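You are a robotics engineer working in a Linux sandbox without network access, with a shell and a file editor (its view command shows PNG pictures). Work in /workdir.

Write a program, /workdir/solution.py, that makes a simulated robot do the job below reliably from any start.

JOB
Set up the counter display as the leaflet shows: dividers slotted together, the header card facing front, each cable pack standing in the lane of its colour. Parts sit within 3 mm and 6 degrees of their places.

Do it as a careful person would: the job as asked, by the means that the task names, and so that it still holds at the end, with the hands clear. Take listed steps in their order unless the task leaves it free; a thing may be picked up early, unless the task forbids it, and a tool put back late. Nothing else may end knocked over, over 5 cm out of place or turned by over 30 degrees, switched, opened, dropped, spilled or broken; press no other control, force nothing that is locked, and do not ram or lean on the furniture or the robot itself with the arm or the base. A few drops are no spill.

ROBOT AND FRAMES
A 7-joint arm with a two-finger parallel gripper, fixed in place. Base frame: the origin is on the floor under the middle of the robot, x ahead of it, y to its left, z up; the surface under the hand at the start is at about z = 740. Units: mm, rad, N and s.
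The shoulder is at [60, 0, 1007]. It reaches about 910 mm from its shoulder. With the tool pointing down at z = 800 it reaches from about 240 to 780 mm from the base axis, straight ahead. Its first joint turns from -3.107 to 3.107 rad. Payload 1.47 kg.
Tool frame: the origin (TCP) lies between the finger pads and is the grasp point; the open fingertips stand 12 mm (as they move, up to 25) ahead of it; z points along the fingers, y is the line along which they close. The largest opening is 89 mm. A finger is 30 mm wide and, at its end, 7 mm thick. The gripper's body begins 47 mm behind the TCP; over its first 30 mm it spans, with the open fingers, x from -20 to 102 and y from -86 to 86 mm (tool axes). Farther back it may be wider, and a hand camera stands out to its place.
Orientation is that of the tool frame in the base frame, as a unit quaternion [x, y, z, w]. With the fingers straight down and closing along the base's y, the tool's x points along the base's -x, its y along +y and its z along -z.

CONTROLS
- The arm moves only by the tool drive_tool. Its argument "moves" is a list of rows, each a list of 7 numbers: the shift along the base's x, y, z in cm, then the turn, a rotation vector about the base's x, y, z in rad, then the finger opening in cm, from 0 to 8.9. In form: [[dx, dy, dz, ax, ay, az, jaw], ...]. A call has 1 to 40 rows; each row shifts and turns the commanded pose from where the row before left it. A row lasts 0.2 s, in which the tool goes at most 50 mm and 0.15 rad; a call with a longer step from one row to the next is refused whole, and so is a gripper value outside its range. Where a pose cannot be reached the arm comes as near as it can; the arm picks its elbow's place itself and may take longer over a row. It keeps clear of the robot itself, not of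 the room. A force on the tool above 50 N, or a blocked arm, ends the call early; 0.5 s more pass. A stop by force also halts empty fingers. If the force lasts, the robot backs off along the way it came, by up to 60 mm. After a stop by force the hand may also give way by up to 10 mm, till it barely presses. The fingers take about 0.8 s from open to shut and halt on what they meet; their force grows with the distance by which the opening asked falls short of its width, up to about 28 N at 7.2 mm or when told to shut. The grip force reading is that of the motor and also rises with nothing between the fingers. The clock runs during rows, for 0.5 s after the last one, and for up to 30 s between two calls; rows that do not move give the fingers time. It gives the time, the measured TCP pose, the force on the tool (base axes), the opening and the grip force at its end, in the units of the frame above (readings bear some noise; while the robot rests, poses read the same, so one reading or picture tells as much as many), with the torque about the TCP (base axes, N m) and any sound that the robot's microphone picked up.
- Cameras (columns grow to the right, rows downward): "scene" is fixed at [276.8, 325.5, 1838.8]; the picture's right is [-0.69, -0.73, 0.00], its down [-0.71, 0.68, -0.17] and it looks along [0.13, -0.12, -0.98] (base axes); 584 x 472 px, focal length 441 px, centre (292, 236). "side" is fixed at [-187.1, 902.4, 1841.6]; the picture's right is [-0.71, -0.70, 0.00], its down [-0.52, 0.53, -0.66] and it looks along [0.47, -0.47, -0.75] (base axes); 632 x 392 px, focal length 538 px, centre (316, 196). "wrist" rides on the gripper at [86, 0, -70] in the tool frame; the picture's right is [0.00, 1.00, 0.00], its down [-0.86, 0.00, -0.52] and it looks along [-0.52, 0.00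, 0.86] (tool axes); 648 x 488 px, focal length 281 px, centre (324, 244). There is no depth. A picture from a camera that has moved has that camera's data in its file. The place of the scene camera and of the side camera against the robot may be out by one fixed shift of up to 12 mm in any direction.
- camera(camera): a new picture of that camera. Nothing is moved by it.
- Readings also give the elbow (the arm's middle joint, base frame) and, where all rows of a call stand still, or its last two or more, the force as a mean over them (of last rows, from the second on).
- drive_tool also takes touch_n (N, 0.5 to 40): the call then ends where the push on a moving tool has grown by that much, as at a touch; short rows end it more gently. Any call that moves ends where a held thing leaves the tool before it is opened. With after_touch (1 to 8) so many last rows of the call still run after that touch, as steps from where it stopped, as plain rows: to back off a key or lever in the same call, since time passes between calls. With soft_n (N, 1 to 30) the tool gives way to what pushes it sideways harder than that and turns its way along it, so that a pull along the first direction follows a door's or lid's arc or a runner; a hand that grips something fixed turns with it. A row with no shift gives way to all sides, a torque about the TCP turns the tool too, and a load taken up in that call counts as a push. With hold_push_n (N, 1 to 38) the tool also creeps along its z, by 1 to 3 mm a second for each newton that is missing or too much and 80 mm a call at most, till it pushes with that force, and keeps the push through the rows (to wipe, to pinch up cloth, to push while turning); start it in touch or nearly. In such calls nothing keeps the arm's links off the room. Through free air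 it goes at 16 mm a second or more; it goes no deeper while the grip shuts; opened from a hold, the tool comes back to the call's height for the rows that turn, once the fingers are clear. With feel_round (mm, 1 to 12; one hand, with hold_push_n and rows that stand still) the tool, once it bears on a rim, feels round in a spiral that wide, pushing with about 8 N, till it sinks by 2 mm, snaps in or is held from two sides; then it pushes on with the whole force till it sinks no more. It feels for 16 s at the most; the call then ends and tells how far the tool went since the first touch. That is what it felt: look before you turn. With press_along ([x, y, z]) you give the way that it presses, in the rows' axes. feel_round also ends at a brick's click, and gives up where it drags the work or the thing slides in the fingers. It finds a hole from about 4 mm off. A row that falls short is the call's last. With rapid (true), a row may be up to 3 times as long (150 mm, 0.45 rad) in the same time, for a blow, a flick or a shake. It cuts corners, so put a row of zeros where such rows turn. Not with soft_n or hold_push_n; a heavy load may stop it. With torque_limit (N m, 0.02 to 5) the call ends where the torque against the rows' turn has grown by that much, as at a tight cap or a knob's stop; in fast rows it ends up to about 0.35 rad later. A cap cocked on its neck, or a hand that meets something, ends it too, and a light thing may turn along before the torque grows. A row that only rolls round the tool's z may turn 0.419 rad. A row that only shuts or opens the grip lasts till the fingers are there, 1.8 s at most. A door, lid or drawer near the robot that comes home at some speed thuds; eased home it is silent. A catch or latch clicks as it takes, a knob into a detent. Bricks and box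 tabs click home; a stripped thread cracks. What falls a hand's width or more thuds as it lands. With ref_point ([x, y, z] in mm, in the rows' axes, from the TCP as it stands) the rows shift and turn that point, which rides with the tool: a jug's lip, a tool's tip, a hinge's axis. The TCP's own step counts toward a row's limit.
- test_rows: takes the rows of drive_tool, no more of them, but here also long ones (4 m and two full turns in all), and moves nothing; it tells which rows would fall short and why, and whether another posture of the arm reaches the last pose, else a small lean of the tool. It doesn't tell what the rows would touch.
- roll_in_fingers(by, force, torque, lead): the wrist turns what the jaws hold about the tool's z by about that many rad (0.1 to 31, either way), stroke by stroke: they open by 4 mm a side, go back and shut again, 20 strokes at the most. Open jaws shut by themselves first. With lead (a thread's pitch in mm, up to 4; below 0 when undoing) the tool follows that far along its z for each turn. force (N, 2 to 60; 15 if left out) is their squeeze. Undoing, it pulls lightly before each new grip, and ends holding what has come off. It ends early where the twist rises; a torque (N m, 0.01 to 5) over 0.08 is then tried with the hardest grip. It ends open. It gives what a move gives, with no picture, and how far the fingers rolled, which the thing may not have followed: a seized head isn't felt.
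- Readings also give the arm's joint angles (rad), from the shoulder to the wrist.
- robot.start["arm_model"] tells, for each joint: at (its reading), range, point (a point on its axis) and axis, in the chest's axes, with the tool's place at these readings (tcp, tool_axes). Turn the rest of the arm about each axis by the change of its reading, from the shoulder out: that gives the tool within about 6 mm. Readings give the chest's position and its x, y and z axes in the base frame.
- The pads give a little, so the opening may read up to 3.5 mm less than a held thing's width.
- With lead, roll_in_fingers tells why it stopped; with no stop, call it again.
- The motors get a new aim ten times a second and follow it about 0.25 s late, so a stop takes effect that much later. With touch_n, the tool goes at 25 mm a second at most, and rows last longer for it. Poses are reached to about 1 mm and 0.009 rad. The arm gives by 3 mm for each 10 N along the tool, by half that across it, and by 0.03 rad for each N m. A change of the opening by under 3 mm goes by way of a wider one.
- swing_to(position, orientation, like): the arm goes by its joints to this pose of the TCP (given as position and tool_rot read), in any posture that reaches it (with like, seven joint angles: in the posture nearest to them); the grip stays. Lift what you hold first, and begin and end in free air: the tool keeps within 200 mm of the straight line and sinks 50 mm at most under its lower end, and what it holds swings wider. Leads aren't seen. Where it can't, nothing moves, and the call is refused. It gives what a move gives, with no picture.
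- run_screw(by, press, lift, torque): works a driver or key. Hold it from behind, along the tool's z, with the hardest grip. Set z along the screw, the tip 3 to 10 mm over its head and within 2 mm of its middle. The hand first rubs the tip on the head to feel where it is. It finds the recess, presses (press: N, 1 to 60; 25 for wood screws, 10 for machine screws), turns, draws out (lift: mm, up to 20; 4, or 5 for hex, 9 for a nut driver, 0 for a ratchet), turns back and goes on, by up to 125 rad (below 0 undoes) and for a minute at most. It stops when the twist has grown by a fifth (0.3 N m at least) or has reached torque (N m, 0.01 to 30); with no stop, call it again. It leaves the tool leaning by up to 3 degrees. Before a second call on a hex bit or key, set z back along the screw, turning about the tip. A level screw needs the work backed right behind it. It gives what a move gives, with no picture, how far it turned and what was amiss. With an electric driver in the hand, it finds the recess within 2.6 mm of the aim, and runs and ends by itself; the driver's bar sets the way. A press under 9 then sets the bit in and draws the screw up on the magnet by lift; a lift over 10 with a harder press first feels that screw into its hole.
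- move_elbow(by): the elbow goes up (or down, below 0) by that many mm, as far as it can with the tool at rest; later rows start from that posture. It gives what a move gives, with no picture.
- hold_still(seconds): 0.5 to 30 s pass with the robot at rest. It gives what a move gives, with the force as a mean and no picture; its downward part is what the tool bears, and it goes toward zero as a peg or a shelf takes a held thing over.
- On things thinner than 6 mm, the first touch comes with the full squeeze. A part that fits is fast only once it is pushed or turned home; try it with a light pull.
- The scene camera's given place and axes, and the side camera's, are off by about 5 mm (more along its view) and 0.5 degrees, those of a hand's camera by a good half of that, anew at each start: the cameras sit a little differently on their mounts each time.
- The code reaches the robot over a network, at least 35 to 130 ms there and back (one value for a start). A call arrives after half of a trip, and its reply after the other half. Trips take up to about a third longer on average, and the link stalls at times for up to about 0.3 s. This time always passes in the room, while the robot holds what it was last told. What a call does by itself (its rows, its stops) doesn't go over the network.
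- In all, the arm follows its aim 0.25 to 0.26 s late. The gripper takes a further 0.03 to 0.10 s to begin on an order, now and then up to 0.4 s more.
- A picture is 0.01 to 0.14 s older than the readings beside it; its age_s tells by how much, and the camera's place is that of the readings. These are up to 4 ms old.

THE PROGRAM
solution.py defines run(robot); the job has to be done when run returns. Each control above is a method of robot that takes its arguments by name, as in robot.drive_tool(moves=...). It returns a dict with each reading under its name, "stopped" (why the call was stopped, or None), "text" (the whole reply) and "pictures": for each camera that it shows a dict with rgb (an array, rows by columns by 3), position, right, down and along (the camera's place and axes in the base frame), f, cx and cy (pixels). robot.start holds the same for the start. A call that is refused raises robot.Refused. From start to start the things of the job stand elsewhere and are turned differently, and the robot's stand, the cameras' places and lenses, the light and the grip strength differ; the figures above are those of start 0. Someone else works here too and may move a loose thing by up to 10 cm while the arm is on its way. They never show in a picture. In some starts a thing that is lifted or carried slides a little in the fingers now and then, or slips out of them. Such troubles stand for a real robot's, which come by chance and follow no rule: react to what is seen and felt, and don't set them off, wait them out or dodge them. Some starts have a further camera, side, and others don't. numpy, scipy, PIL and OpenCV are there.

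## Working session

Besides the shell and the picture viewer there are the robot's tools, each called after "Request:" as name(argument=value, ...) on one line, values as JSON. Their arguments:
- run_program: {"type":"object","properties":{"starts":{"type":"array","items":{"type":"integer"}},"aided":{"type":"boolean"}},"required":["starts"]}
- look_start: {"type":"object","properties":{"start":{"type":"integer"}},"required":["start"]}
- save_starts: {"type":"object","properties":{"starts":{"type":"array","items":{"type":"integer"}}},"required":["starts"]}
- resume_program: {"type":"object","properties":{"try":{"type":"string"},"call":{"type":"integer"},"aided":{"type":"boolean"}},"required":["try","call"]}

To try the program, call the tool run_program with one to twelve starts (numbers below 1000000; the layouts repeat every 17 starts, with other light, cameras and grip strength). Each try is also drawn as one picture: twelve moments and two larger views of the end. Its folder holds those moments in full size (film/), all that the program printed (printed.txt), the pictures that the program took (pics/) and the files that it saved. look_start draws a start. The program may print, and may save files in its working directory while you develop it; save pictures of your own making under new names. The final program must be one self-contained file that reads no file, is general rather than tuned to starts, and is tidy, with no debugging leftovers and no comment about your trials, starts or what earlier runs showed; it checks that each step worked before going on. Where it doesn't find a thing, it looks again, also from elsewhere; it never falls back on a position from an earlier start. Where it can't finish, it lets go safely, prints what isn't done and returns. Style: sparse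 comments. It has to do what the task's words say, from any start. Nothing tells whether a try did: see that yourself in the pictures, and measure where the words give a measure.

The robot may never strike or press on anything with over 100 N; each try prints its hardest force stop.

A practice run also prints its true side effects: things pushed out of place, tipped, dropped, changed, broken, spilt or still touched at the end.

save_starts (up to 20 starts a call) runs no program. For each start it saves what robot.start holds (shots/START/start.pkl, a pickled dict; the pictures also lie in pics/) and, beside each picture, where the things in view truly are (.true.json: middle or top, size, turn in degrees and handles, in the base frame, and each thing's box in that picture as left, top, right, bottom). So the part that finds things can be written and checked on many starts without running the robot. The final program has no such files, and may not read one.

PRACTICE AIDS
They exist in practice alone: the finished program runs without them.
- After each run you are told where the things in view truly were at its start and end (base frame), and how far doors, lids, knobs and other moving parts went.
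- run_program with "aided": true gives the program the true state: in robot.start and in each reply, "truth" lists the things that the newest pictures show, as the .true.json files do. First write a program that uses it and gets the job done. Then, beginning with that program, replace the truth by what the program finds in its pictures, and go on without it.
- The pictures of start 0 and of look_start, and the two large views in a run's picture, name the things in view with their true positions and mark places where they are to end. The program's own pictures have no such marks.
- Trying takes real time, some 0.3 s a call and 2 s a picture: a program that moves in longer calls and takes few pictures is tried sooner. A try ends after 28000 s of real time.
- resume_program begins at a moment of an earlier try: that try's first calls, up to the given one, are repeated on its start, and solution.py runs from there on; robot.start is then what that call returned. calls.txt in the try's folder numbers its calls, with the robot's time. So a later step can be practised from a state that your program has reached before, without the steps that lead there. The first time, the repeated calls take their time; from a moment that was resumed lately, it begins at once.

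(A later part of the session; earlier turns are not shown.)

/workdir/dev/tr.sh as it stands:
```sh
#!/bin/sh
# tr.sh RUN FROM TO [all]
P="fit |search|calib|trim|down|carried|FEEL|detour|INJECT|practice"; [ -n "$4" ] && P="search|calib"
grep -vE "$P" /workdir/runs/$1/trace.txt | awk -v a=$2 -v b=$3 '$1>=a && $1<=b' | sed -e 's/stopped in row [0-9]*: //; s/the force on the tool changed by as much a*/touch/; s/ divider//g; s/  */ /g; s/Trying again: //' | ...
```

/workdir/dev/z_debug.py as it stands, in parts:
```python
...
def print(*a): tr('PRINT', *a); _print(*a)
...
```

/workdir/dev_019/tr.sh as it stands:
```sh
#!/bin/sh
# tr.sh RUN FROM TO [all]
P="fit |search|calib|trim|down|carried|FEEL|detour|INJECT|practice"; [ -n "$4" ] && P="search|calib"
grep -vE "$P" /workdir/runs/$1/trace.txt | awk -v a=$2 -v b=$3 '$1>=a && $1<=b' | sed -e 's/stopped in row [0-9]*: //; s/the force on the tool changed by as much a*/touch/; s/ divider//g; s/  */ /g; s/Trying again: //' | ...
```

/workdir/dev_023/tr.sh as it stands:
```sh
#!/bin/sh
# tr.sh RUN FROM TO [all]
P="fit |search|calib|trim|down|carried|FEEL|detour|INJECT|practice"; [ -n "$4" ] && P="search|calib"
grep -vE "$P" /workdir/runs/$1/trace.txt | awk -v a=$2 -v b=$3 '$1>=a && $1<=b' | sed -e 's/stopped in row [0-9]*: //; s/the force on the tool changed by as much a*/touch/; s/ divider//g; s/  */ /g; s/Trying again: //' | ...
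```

View /workdir/runs/028_start220/film.png

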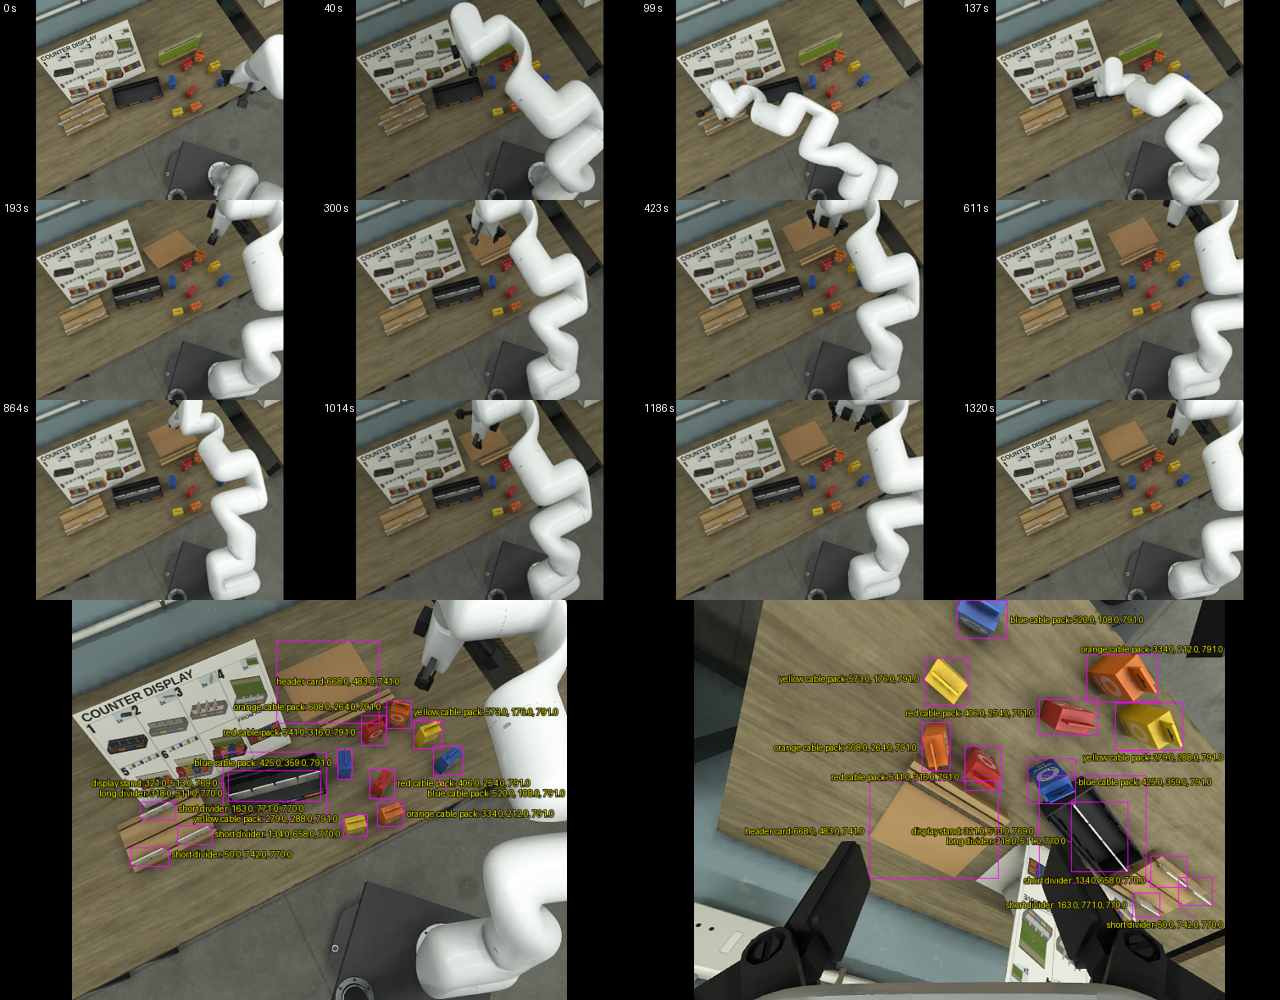

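```bash
cd /workdir; cat > /tmp/r3.py <<'E'
import pickle,glob,numpy as np
np.set_printoptions(precision=2,suppress=True)
A={}
for d in glob.glob('/workdir/runs/02[78]_*/mini.pkl'):
    M=[m for m in pickle.load(open(d,'rb')) if m['n']!='camera']
    for z,a,b in zip(M,M[1:],M[2:]):
        if b['n']=='drive_tool' and len(b['k']['moves'])==1 and not any(b['k']['moves'][0][:6]):
            dp=np.subtract(b['r']['position'],a['r']['position']); off=np.array(a['r']['position'])-a['aim'][:3,3]
            A.setdefault((bool(a['r']['stopped']),a['r']['grip_width']>30 and a['r']['grip_width']<42),[]).append([*dp,*off[:2]])
for k,v in A.items(): v=np.array(v); print(k,len(v),v[:,:3].mean(0),v[:,:3].std(0),np.percentile(np.linalg.norm(v[:,:2],axis=1),(25,50,75,90)))
v=np.array(A[True,True]); print(v[:25]); print([np.polyfit(v[:,3+k],v[:,k],1) for k in (0,1)])
E
python /tmp/r3.py; dev/tr.sh 028_start220 104 330 | grep -vE "REVIEW|LOCATE" | head -30; cat dev/surv.py
```

```text
(False, False) 650 [-0.01 -0.02  0.07] [0.21 0.22 0.33] [0.1  0.14 0.22 0.45]
(True, False) 87 [-0.09 -0.06 -0.  ] [0.37 0.28 0.42] [0.   0.1  0.26 0.81]
(False, True) 9 [-0.18 -0.19 -1.23] [0.28 0.22 1.16] [0.1  0.22 0.42 0.76]
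(True, True) 169 [-0.16 -0.14 -0.06] [0.37 0.36 0.12] [0.   0.1  0.64 1.07]
[[ 0.    0.   -0.1   0.26  0.08]
 [ 0.    0.   -0.1   0.26 -0.91]
 [-1.2  -0.4  -0.3   0.32 -0.36]
 [ 0.    0.1   0.    0.28  0.66]
 [ 0.    0.   -0.1  -0.69  0.95]
 [-0.9   0.8   0.1  -0.16 -0.6 ]
 [-0.6   0.6  -0.1   0.68  0.36]
 [-0.7  -1.1  -0.1   0.43  0.98]
 [-1.4  -0.3   0.    0.56  0.79]
 [-1.4  -0.5   0.    1.12  0.6 ]
 [-1.    0.2   0.   -0.18 -0.3 ]
 [ 0.    0.    0.    0.98 -0.2 ]
 [ 0.    0.    0.   -0.36 -0.84]
 [ 0.   -0.1   0.    0.43 -0.49]
 [-0.1   0.   -0.1   0.74 -0.89]
 [-1.    0.2   0.    0.19 -1.02]
 [-0.1  -0.1   0.   -0.11 -1.32]
 [ 0.    0.   -0.1  -0.85  0.1 ]
 [ 0.    0.   -0.1  -0.1  -0.57]
 [ 0.    0.    0.    0.09 -0.22]
 [-0.1   0.   -0.1  -0.11  0.54]
 [ 0.   -0.1  -0.1  -1.26  1.09]
 [-0.1   0.   -0.3  -0.59  0.43]
 [ 0.    0.    0.   -0.02 -0.11]
 [ 0.    0.   -0.1   0.06 -0.73]]
[array([-0.14, -0.12]), array([-0.13, -0.12])]
104 PRINT the part slipped out.
106 seated [262.9 101.5 79.6 1. 0. 11.5] w 0.00
140 PLAN aside table | header card [612. 438. 769.] tilts 20 36 w 0 to [725. 479. 742.] [ 0. 1. -0.]
146 stop: touch [ 0. -0.2 1.3] [606.9 432.4 801.7]
147 DRAGGED [112.8 41. -0. ] [711.2 470.4 770.8] [-1.5 -0.4 6.4]
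179 PLAN aside table | header card [678. 462. 742.] tilts 20 20 w 0 to [632. 500. 742.] [-0. 1. 0.]
185 stop: touch [-0.4 0.9 0.5] [672.6 456.3 770.9]
186 DRAGGED [-46. 38.6 -0. ] [629.4 494.2 770.5] [ 0.9 -2.4 7.1]
218 PLAN aside table | header card [728. 483. 742.] tilts 40 40 w 0 to [668. 483. 742.] [ 0. 1. -0.]
224 stop: touch [-0.1 -0.4 1. ] [717.5 473. 771.1]
225 DRAGGED [-60. 0. -0.] [659.9 473.7 770.9] [1.8 0.7 5.8]
241 PLAN aside table | header card [673. 484. 743.] tilts 20 20 w 0 to [703. 432. 742.] [ 0. 1. -0.]
247 stop: touch [0.6 0. 0.9] [667.3 478.8 770.8]
248 DRAGGED [ 30. -52. -0.] [697.5 430.1 770.7] [-1. 1.9 6.3]
264 PLAN aside table | header card [702. 436. 742.] tilts 20 20 w 0 to [672. 488. 742.] [ 0. 1. -0.]
270 stop: touch [ 0. 0.3 -0.2] [696.3 431. 770.8]
271 DRAGGED [-30. 52. -0.] [667.7 482. 770.8] [ 0.9 -0.9 6. ]
287 PLAN aside table | header card [674. 486. 742.] tilts 20 20 w 0 to [704. 434. 742.] [ 0. 1. -0.]
293 stop: touch [-0.9 -1.2 1.2] [668.3 480.2 770.9]
294 DRAGGED [ 30. -52. -0.] [698.9 430.7 770.8] [-1.6 1.2 6.5]
310 PLAN aside table | header card [704. 440. 742.] tilts 20 20 w 0 to [658. 478. 742.] [ 0. 1. -0.]
316 stop: touch [-0.7 -0.1 0.8] [698. 433.8 770.9]
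317 DRAGGED [-46. 38.6 -0. ] [653.8 472.5 770.7] [ 1.7 -0.9 5.8]
"""surveys() -> (name, views, things(stand+labels), truth list)"""
exec(open('/workdir/dev/replay.py').read())
def survey(d):
    cache=f'/tmp/sv_{d}.pkl'
    if not os.path.exists(cache):
        if d<'009':
            log,T=pickle.load(open(f'/workdir/runs/{d}/log.pkl','rb')); lens,V,S,C,st,*_=boot(log); tr=[l['truth'] for l in log if l['tag']=='survey']
            R=[(l['pic'],l['pose'],l['opening']) for l in log if l['tag']=='survey']; sp=st.pose
        else:
            SN=replay(d); ks=sorted(SN); k1=[k for k in ks if len(SN[k]['things'])>5][0]; v,th=state(SN[k1]); lens=v.lens; sp=th[0].pose
            ks=[k for k in ks if k<=k1]; ks=ks[:7]+ks[-7:]; R=[(SN[k]['pic'],SN[k]['pose'],SN[k]['opening']) for k in ks]; tr=[SN[k]['truth'] for k in ks]
        T={}
        for x in tr:
            for t in x or []: T[t['name'],tuple(t['centre'])]=t
        pickle.dump((R,lens.mount,lens.given,lens.balance,sp,list(T.values())),open(cache,'wb'))
    R,m,g,b,sp,T=pickle.load(open(cache,'rb')); lens=Lens(R[0][0],R[0][1]); lens.mount,lens.given,lens.balance=m,g,b
    st=Thing(STAND,'dark',sp); st.riders=[Thing(LABEL,c,sp@frame((x,FRONT,0))) for x,c in zip(LANES,COLOURS)]
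    return [View(*r,lens) for r in R],[st,*st.riders],T
ALL=[p.split('/')[-1] for p in sorted(glob.glob('/workdir/runs/007_*')+glob.glob('/workdir/runs/01[2-9]_*')) if p[-11:] not in ('013_start23','007_start26','012_start23','012_start28','012_start37','012_start46')]
```

```bash
cd /workdir; ls; cat build.sh; wc -l dev/p*.py dev/z_debug.py
```

```text
build.sh
dev
dev_013
dev_015
dev_019
dev_023
dev_026
mont.py
pics
runs
shots
solution.py
start0
#!/bin/sh
# build.sh [d [drops-dict]]
cd /workdir; cat dev/p[1-9]_*.py > solution.py
[ -n "$1" ] && cat dev/z_debug.py >> solution.py
[ -n "$2" ] && echo "OPT.update($2)" >> solution.py
python -c "import ast;ast.parse(open('solution.py').read())"; wc -l solution.py
  129 dev/p1_base.py
  151 dev/p2_things.py
  471 dev/p3_sight.py
  215 dev/p4_arm.py
  300 dev/p5_plan.py
  438 dev/p6_job.py
   16 dev/packs.py
   35 dev/packs2.py
   26 dev/packs3.py
   19 dev/packs4.py
   15 dev/packs5.py
   27 dev/packs6.py
   12 dev/packs7.py
  112 dev/z_debug.py
 1966 total
```

```bash
cd /workdir; cat dev/p1_base.py dev/p2_things.py
```

```text
"""Sets up the counter display: dividers, header card, back row of packs, front row."""
import itertools
from contextlib import suppress
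from dataclasses import dataclass, replace
from functools import cache

import cv2
import numpy as np
from scipy.ndimage import map_coordinates
from scipy.optimize import least_squares, linear_sum_assignment
from scipy.spatial.transform import Rotation

rad = np.radians
TABLE = 740.0
SHOULDER = np.array([60.0, 0.0, 1007.0])
UP = np.array([0.0, 0.0, 1.0])


class Trouble(Exception):
    """A step did not go as planned."""


class Slip(Trouble):
    """A part has left the fingers."""


# Geometry: poses are 4 x 4 matrices, in mm.

def frame(at=(0, 0, 0), turn=(0, 0, 0)):
    T = np.eye(4)
    T[:3, :3] = cv2.Rodrigues(np.array(turn, float))[0]
    T[:3, 3] = at
    return T


def upright(x, y, z, yaw=0.0):
    return frame((x, y, z), (0, 0, yaw))


HALF_TURN = upright(0, 0, 0, np.pi)


def inv(T):
    out = np.eye(4)
    out[:3, :3] = T[:3, :3].T
    out[:3, 3] = -T[:3, 3] @ T[:3, :3]
    return out


def apply(T, points):
    return np.asarray(points, float) @ T[:3, :3].T + T[:3, 3]


def shifted(T, by):
    return frame(by) @ T


def turn_of(T):
    return Rotation.from_matrix(T[:3, :3]).as_rotvec()


def twist(T):
    return np.concatenate([T[:3, 3], turn_of(T)])


def between(a, b, share):
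    return shifted(a, share * (b[:3, 3] - a[:3, 3])) @ frame(turn=share * turn_of(inv(a) @ b))


def wrap(angle, period=2 * np.pi):
    return (angle + period / 2) % period - period / 2


def azimuth(p):
    return np.arctan2(p[1] - SHOULDER[1], p[0] - SHOULDER[0])


def radius(p):
    return np.hypot(p[0] - SHOULDER[0], p[1] - SHOULDER[1])


def polar(r, angle, z):
    return np.array([SHOULDER[0] + r * np.cos(angle), SHOULDER[1] + r * np.sin(angle), z])


def hand(at, heading, tilt=0.0):
    """Tool pose: camera side toward `heading`, fingers swung that way by `tilt`."""
    return upright(*at, heading) @ frame(turn=(0, -tilt, 0)) @ frame(turn=(np.pi, 0, 0))


def heading_of(T):
    return np.arctan2(T[0, 1], -T[1, 1])


def corners(box):
    return np.array(list(itertools.product(*np.transpose(box))))


def edge_points(boxes, spacing):
    """Points along all edges of some boxes, with the edges' directions."""
    points, ways = [], []
    for box in boxes:
        for axis in range(3):
            length = box[1][axis] - box[0][axis]
            count = max(1, round(length / spacing))
            steps = np.outer((np.arange(count) + 0.5) * length / count, np.eye(3)[axis])
            for corner in corners(box):
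                if corner[axis] == box[0][axis] and length > 1:
                    points.append(corner + steps)
                    ways.append(np.tile(np.eye(3)[axis], (count, 1)))
    return np.vstack(points), np.vstack(ways)


def first_hit(boxes, pose, origin, rays):
    """How far along each ray the boxes begin (inf for a miss)."""
    origin = apply(inv(pose), origin)
    rays = (rays @ pose[:3, :3])[..., None, :] + 1e-12
    a, b = (boxes[:, 0] - origin) / rays, (boxes[:, 1] - origin) / rays
    enter, leave = np.minimum(a, b).max(-1), np.maximum(a, b).min(-1)
    return np.where((enter <= leave) & (leave > 0), enter, np.inf).min(-1)


def gap(boxes, pose, points):
    """Least distance from some points to the boxes; below zero inside them."""
    local = apply(inv(pose), points)[:, None]
    out = np.maximum(boxes[:, 0] - local, local - boxes[:, 1])
    return (np.linalg.norm(np.maximum(out, 0), axis=-1) + np.minimum(out.max(-1), 0)).min()


# The things: x runs along each, -y is its front, the origin is the middle of its foot.

def block(x, y, z):
    return np.transpose([v if np.iterable(v) else (-v, v) for v in (x, y, z)])


def grid(*axes):
    return np.array(list(itertools.product(*axes)), float)


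@dataclass(eq=False)
class Kind:
    """A shape made of boxes.

    Upright, its outline is used above `clear_above`; with a printed `face`, that alone is used.
    `marks` tell its top from its foot: a set of points off its paint, then two sets on it.
    """
    name: str
    boxes: np.ndarray
    size: tuple
    foot: float
    face: np.ndarray = None
    clear_above: float = -1.0
    marks: np.ndarray = None

    def __post_init__(self):
        self.boxes = np.array(self.boxes, float)
        self.skin = self.boxes if self.face is None else self.face[None]
        self.points, self.ways = edge_points(self.skin, 3.0)
        self.hull = np.vstack([edge_points(self.boxes, 6.0)[0], *map(corners, self.boxes)])
        self.pivot = frame((0, 0, self.size[2] / 2))

    def lowest(self, pose):
        return apply(pose, self.hull)[:, 2].min()

    def turned(self, pose, *turn):
        return pose @ self.pivot @ frame(turn=turn) @ inv(self.pivot)

    def levelled(self, pose, height):
        """The nearest pose with a face down, at some height above the table."""
        axis, middle = pose[:3, np.abs(pose[2, :3]).argmax()], (pose @ self.pivot)[:3, 3]
        turn = np.cross(axis * np.sign(axis[2]), UP)
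        level = frame(middle, turn / np.sinc(np.arcsin(np.linalg.norm(turn)) / np.pi)) @ frame(-middle) @ pose
        return shifted(level, (TABLE + height - self.lowest(level)) * UP)


def divider(name, length, slots):
    return Kind(name, [block(length / 2, 1.5, (0, 52))], (length, 3, 52), 4,
                clear_above=10, marks=slots + grid((0, -5, 5), [0], [0])[:, None])


STAND = Kind("stand", [block(123.5, 49.9, (0, 4)), block(123.5, (-50, -47), (0, 45.2)),
                       block((-123.5, -120.5), (-50, 49.85), (0, 45.2)), block((120.5, 123.5), (-50, 49.85), (0, 45.2)),
                       block(123.5, (39, 42), (0, 45.2)), block(123.5, (47, 49.85), (0, 56.4))],
             (247, 100, 45), 0, clear_above=30)
LONG = divider("long divider", 239, grid((-60, 0, 60), [0], range(30, 51, 2)))
SHORT = divider("short divider", 83, grid([0], [0], range(2, 23)))
CARD = Kind("header card", [block(119.5, 1.5, (0, 175))], (239, 3, 175), 4,
            face=block(118.8, (-1.5, -1.4), (0, 175)),
            marks=grid(range(-110, 111, 10), [-1.5], (135, 150)) + grid([0], [0], (0, -110, -120))[:, None])
CARD_BACK = Kind("back of the card", CARD.boxes, CARD.size, 4, clear_above=60)
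LABEL = Kind("label", [block(25.6, 0.05, (13.3, 37.2))], (51, 0, 37), 0, face=block(25.6, 0.05, (13.3, 37.2)))
PACK = Kind("cable pack", [block(24, 15, (0, 78)), block(20, 1.2, (78, 101.5))], (48, 30, 102), 0)
HOLDER = Kind("holder", [block(110, 15, (-4, 36))], (220, 30, 40), 4)
RACK = Kind("rack", [block(110, 66, (-4, 20))], (220, 132, 24), 4)
LEAFLET = Kind("leaflet", [block(210, (z / 2 - 97, 97), (z, z + 38)) for z in range(0, 265, 38)], (420, 194, 265), 0)
PARTS = (LONG, SHORT, CARD, PACK)
COLOURS = ("red", "yellow", "blue", "orange")
FLOOR, FRONT, MIDLINE, CARD_SLOT = 4.0, -50.4, -4.0, 44.3
CROSSINGS, LANES, ROWS = (0, -60, 60), (-90, -30, 30, 90), (18.0, -26.0)
GROOVES = {RACK: (-50, 0, 50), HOLDER: (0,), STAND: (CARD_SLOT,)}


def stands(pose):
    return pose[2, 2] > np.cos(rad(4))


@dataclass(eq=False)
class Thing:
    """`barred` holds the widths of the grips that have failed on it as it lies."""
    kind: Kind
    paint: str
    pose: np.ndarray
    riders: tuple = ()
    doubted: bool = False
    handled: int = 0
    barred: tuple = ()

    def move(self, pose):
        for rider in self.riders:
            rider.pose = pose @ inv(self.pose) @ rider.pose
        self.pose = pose

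    def doubt(self):
        """A poor fit from close by is passed only after a look from all round."""
        if not self.doubted:
            self.doubted = True
            raise Trouble(f"the {self} is not where it was")

    @property
    def middle(self):
        return (self.pose @ self.kind.pivot)[:3, 3]

    @property
    def hull(self):
        return apply(self.pose, self.kind.hull)

    @property
    def standing(self):
        return stands(self.pose)

    @property
    def front(self):
        """The heading that its front faces."""
        return np.arctan2(-self.pose[1, 1], -self.pose[0, 1])

    @property
    def lying(self):
        return abs(self.pose[2, 2]) < 0.5 if self.kind is PACK else abs(self.pose[2, 1]) > 0.8

    def gap(self, points):
        return gap(self.kind.boxes, self.pose, points)

    def __str__(self):
        return f"{self.paint} {self.kind.name}" if self.kind is PACK else self.kind.name


OPEN = 88.9


def tip_ahead(opening):
    """How far the fingertips stand ahead of the TCP."""
    return np.sqrt(55.0 ** 2 - (opening / 2 - 9.0) ** 2) - 30.0


def finger_boxes(opening):
    h, tip = opening / 2, tip_ahead(opening)
    right = np.array([block(15, (h, h + 7), (tip - 36, tip)), block(9, (h, h + 13), (tip - 40, tip - 9)),
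                      block(13, (h + 3, h + 20), (tip - 54, tip - 38)),
                      block(13, (0.7 * h + 5, h + 32), (tip - 64, tip - 50)),
                      block(13, (0.4 * h + 5, h + 48), (-75, tip - 62))])
    return np.vstack([right, np.sort(right * (1, -1, 1), axis=1)])


def hand_boxes(opening):
    """The fingers, and the hand's body with some room to spare."""
    body = [block((-24, 48), 54, (-150, -44)), block((-56, 0), 44, (-124, -73)),
            block((40, 109), 29, (-104, -49)), block(48, 48, (-250, -150))]
    return np.vstack([finger_boxes(opening), body])
```

```bash
cd /workdir; cat dev/p4_arm.py
```

```text
# Motion: the empty hand swings by the joints at a safe height; parts are carried low, in short hops.

CRUISE = 1075.0


def stretch(T):
    """Shoulder-to-wrist distance that a tool pose needs; the arm has 648 mm."""
    r = apply(T, (0, 0, -247)) - SHOULDER
    along = r @ T[:3, 2]
    return np.hypot(along, np.linalg.norm(r - along * T[:3, 2]) - 76)


def outward(T):
    angle = azimuth(T[:3, 3])
    return np.array([np.cos(angle), np.sin(angle), 0])


def cramp(T):
    """How far the wrist is inside the circle where the elbow swings out behind the robot."""
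    return max(290 - radius(apply(T, (0, 0, -247))), 0)


def within_reach(T):
    while stretch(T) > 625 and radius(T[:3, 3]) > 300:
        T = shifted(T, -5 * outward(T))
    return shifted(T, cramp(T) * outward(T))


def way_up(T, height=CRUISE):
    """Poses from T to a height: straight up as far as the arm easily goes, then aslant."""
    while T[2, 3] < min(height, CRUISE - min(2 * cramp(T), 90)) and stretch(shifted(T, 5 * UP)) < 643:
        T = shifted(T, 5 * UP)
    return [T, within_reach(shifted(T, max(height - T[2, 3], 0) * UP))]


def way_out(T, pose):
    """The shift that takes the hand off a part: mainly upward if that stands, else straight back."""
    way = UP - T[2, 1] * T[:3, 1] - max(1 + 2.4 * T[2, 2], 0) * T[:3, 2]
    return 45 * way / np.linalg.norm(way) if stands(pose) else -65 * T[:3, 2]


class Chain:
    """The arm's kinematics, to choose postures with the elbow up and the joints off their ends."""

    def __init__(self, start, tool):
        model, chest = start["arm_model"], np.eye(4)
        chest[:3] = np.transpose([*start["chest axes"], start["chest position"]])
        self.tool, self.at, self.range = tool, np.array(model["at"]), np.transpose(model["range"])
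        self.points, self.axes = apply(chest, model["point"]), np.array(model["axis"]) @ chest[:3, :3].T

    def links(self, joints):
        moves = [frame(point, axis * angle) @ frame(-point)
                 for point, axis, angle in zip(self.points, self.axes, joints - self.at)]
        return list(itertools.accumulate(moves, np.matmul))

    def forward(self, joints):
        return self.links(joints)[-1] @ self.tool

    def posture(self, goal):
        def errors(q):
            strain = np.maximum(np.abs(q - self.range.mean(0)) - np.ptp(self.range, axis=0) / 2 + 0.4, 0)
            return np.concatenate([twist(inv(goal) @ self.forward(q)) * (1, 1, 1, 300, 300, 300),
                                   (q[2], 0.3 * q[4]), 6 * strain])
        angle = azimuth(apply(goal, (0, 0, -200)))
        guess = (angle, 0.1, 0, 1.7, 0, 1.3, np.clip(wrap(angle - heading_of(goal)), -2.8, 2.8))
        return least_squares(errors, guess, ftol=1e-4, max_nfev=60).x

    def forearm(self, joints):
        """Points from the elbow to the wrist, whose housing bulges to one side."""
        links = self.links(joints)
        wrist = apply(links[5], self.points[5] - np.outer((0, 38), self.axes[5]))
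        return np.vstack(np.linspace(apply(links[3], self.points[3]), wrist, 8))

    def strain(self, goal, way, things):
        """A cost for a twisted arm on the way down to a pose; inf if it cannot get there or would hit something."""
        low, high = (self.posture(pose) for pose in (goal, way_up(goal)[1]))
        forearm = np.vstack([self.forearm(low) + shift for shift in (0, way)])
        if (np.abs(twist(inv(goal) @ self.forward(low)) * (1, 1, 1, 300, 300, 300)).max() > 3
                or (np.abs(low - self.range.mean(0)) > np.ptp(self.range, axis=0) / 2 - 0.12).any()
                or min(forearm[:, 2].min() - TABLE, *(thing.gap(forearm) for thing in things)) < 62):
            return np.inf
        return 10 * max(abs(low[2]) - 0.5, abs(high[2]) - 0.5, 0) + 6 * max(np.abs(high - low).max() - 1.2, 0)


class Arm:
    """`pose` is where the tool is, `aim` where it was last sent."""

    def __init__(self, robot):
        self.robot = robot
        self.take(robot.start)
        self.chain = Chain(robot.start, self.pose)
        self.aim, self.jaw = self.pose, OPEN

    def take(self, reply):
        self.pose = frame(reply["position"], Rotation.from_quat(reply["tool_rot"]).as_rotvec())
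        self.force, self.torque = np.array(reply["contact_force"]), np.array(reply["wrist_torque"])
        self.opening, self.joints = reply["grip_width"], np.array(reply["joint angles"])
        self.stopped = reply["stopped"]
        if self.stopped and "left the tool" in self.stopped:
            self.aim = self.pose
            raise Slip("the part slipped out")
        return not self.stopped

    def drive(self, rows, **options):
        moves = [[*map(float, row), self.jaw / 10] for row in rows]
        try:
            return self.take(self.robot.drive_tool(moves=moves, **options))
        except self.robot.Refused as why:
            self.aim = self.pose
            raise Trouble(f"a move was refused ({why})") from why

    def line(self, *goals, step=25.0, **options):
        """Straight moves through some poses; tells whether they ran to their end."""
        poses = [self.aim]
        for goal in goals:
            start, move = poses[-1], twist(inv(poses[-1]) @ goal)
            count = int(np.ceil(max(np.linalg.norm(move[:3]) / step, np.linalg.norm(move[3:]) / 0.1) - 1e-6))
            poses += [between(start, goal, (k + 1) / count) for k in range(count)]
        rows = [[*(b - a)[:3, 3] / 10, *turn_of(b @ inv(a))] for a, b in zip(poses, poses[1:])]
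        went = all(self.drive(rows[first:first + 40], **options) for first in range(0, len(rows), 40))
        there = went and np.linalg.norm((self.pose - poses[-1])[:3, 3]) < 14
        self.aim = poses[-1] if there else self.pose
        return there

    def glide(self, *goals, **options):
        """Straight moves through free air; where the joints run out high up, it swings the rest."""
        if not self.line(*goals, **options):
            if self.stopped or min(self.pose[2, 3], goals[-1][2, 3]) < TABLE + 200:
                raise Trouble(f"the arm did not get there ({self.stopped or 'out of reach'})")
            self.swing(self.hops(goals[-1], 0.3))

    def hops(self, goal, stride, settle=None):
        """Poses with postures along the joints' way to a goal; `settle` sets the height of those between."""
        def not_lower(T):
            return shifted(T, max(min(goal[2, 3], self.pose[2, 3]) - T[2, 3], 0) * UP)

        end = self.chain.posture(goal)
        count = int(np.abs((end - self.joints) * (1, 1, 0.7, 1, 0.5, 1, 0.22)).max() // stride) + 1
        passed = np.linspace(self.joints, end, count + 1)[1:-1]
        return [((settle or not_lower)(self.chain.forward(joints)), joints) for joints in passed] + [(goal, end)]

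    def swing(self, hops):
        for pose, joints in hops:
            try:
                went = self.take(self.robot.swing_to(
                    position=pose[:3, 3].tolist(), orientation=Rotation.from_matrix(pose[:3, :3]).as_quat().tolist(),
                    like=np.clip(joints, *self.chain.range).tolist()))
            except self.robot.Refused:
                went = self.line(pose)
            self.aim = pose if went else self.pose
            if not went:
                raise Trouble(f"the arm did not get there ({self.stopped or 'out of reach'})")

    def rise(self):
        if self.aim[2, 3] < CRUISE - 6:
            self.glide(*way_up(self.aim))

    def go(self, goal, step=16.0, **options):
        """To any pose, by way of the safe height."""
        self.rise()
        above, gate = way_up(goal)
        self.swing(self.hops(gate, 1.3))
        self.glide(above, goal, step=step, **options)

    def nudge(self, goal, gain, **options):
        """Moves by what the readings lack to a goal: fully in height, by a share otherwise."""
        turned = frame(turn=gain * turn_of(goal @ inv(self.pose))) @ self.aim
        turned[:3, 3] = self.aim[:3, 3] + (goal - self.pose)[:3, 3] * (gain, gain, 1)
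        return self.line(turned, **options)

    def beside(self, goal, points):
        """How far these points of the tool are, seen from above, from where they would be at the goal."""
        return np.abs(apply(self.pose - goal, points))[:, :2].max()

    def trim(self, goal, points, within):
        for _ in range(5):
            if self.beside(goal, points) < within or not self.nudge(goal, 0.8, step=3, touch_n=4):
                break

    def reseat(self, goal, points):
        """Lifts a little and touches down again if it has come down beside the goal."""
        for _ in range(2):
            if self.beside(goal, points) > 1:
                self.line(shifted(self.aim, 6 * UP))
                self.trim(shifted(goal, (self.pose - goal)[2, 3] * UP), points, 0.5)
                self.line(shifted(self.aim, -9 * UP), step=1.2, touch_n=5)

    def feel_down(self, goal, stride, force, torque):
        """Comes straight down to a pose in short moves; tells whether nothing bore on the tool."""
        rest = self.force, self.torque
        for height in np.arange((self.pose - goal)[2, 3] - stride, -stride, -stride):
            went = self.nudge(shifted(goal, max(height, 0) * UP), 0.5, step=1.5, touch_n=12 if stride < 4 else force)
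            if not went or (self.force - rest[0])[2] > force or np.linalg.norm(self.torque - rest[1]) > torque:
                return False
        return True

    def feel_round(self):
        """Bears lightly on a rim and feels round for the opening in it."""
        self.drive(np.zeros((2, 6)), hold_push_n=5, feel_round=4, press_along=[0, 0, -1])
        self.aim = self.pose

    def press_along(self, shift):
        """Moves level while it bears down lightly."""
        self.line(shifted(self.aim, shift), step=5, hold_push_n=6, press_along=[0, 0, -1])
        self.aim = self.pose

    def grip(self, opening):
        self.jaw = float(opening)
        self.drive(np.zeros((1, 6)))

    def holding(self):
        self.grip(self.jaw)
        return self.opening > self.jaw + 1.5
```

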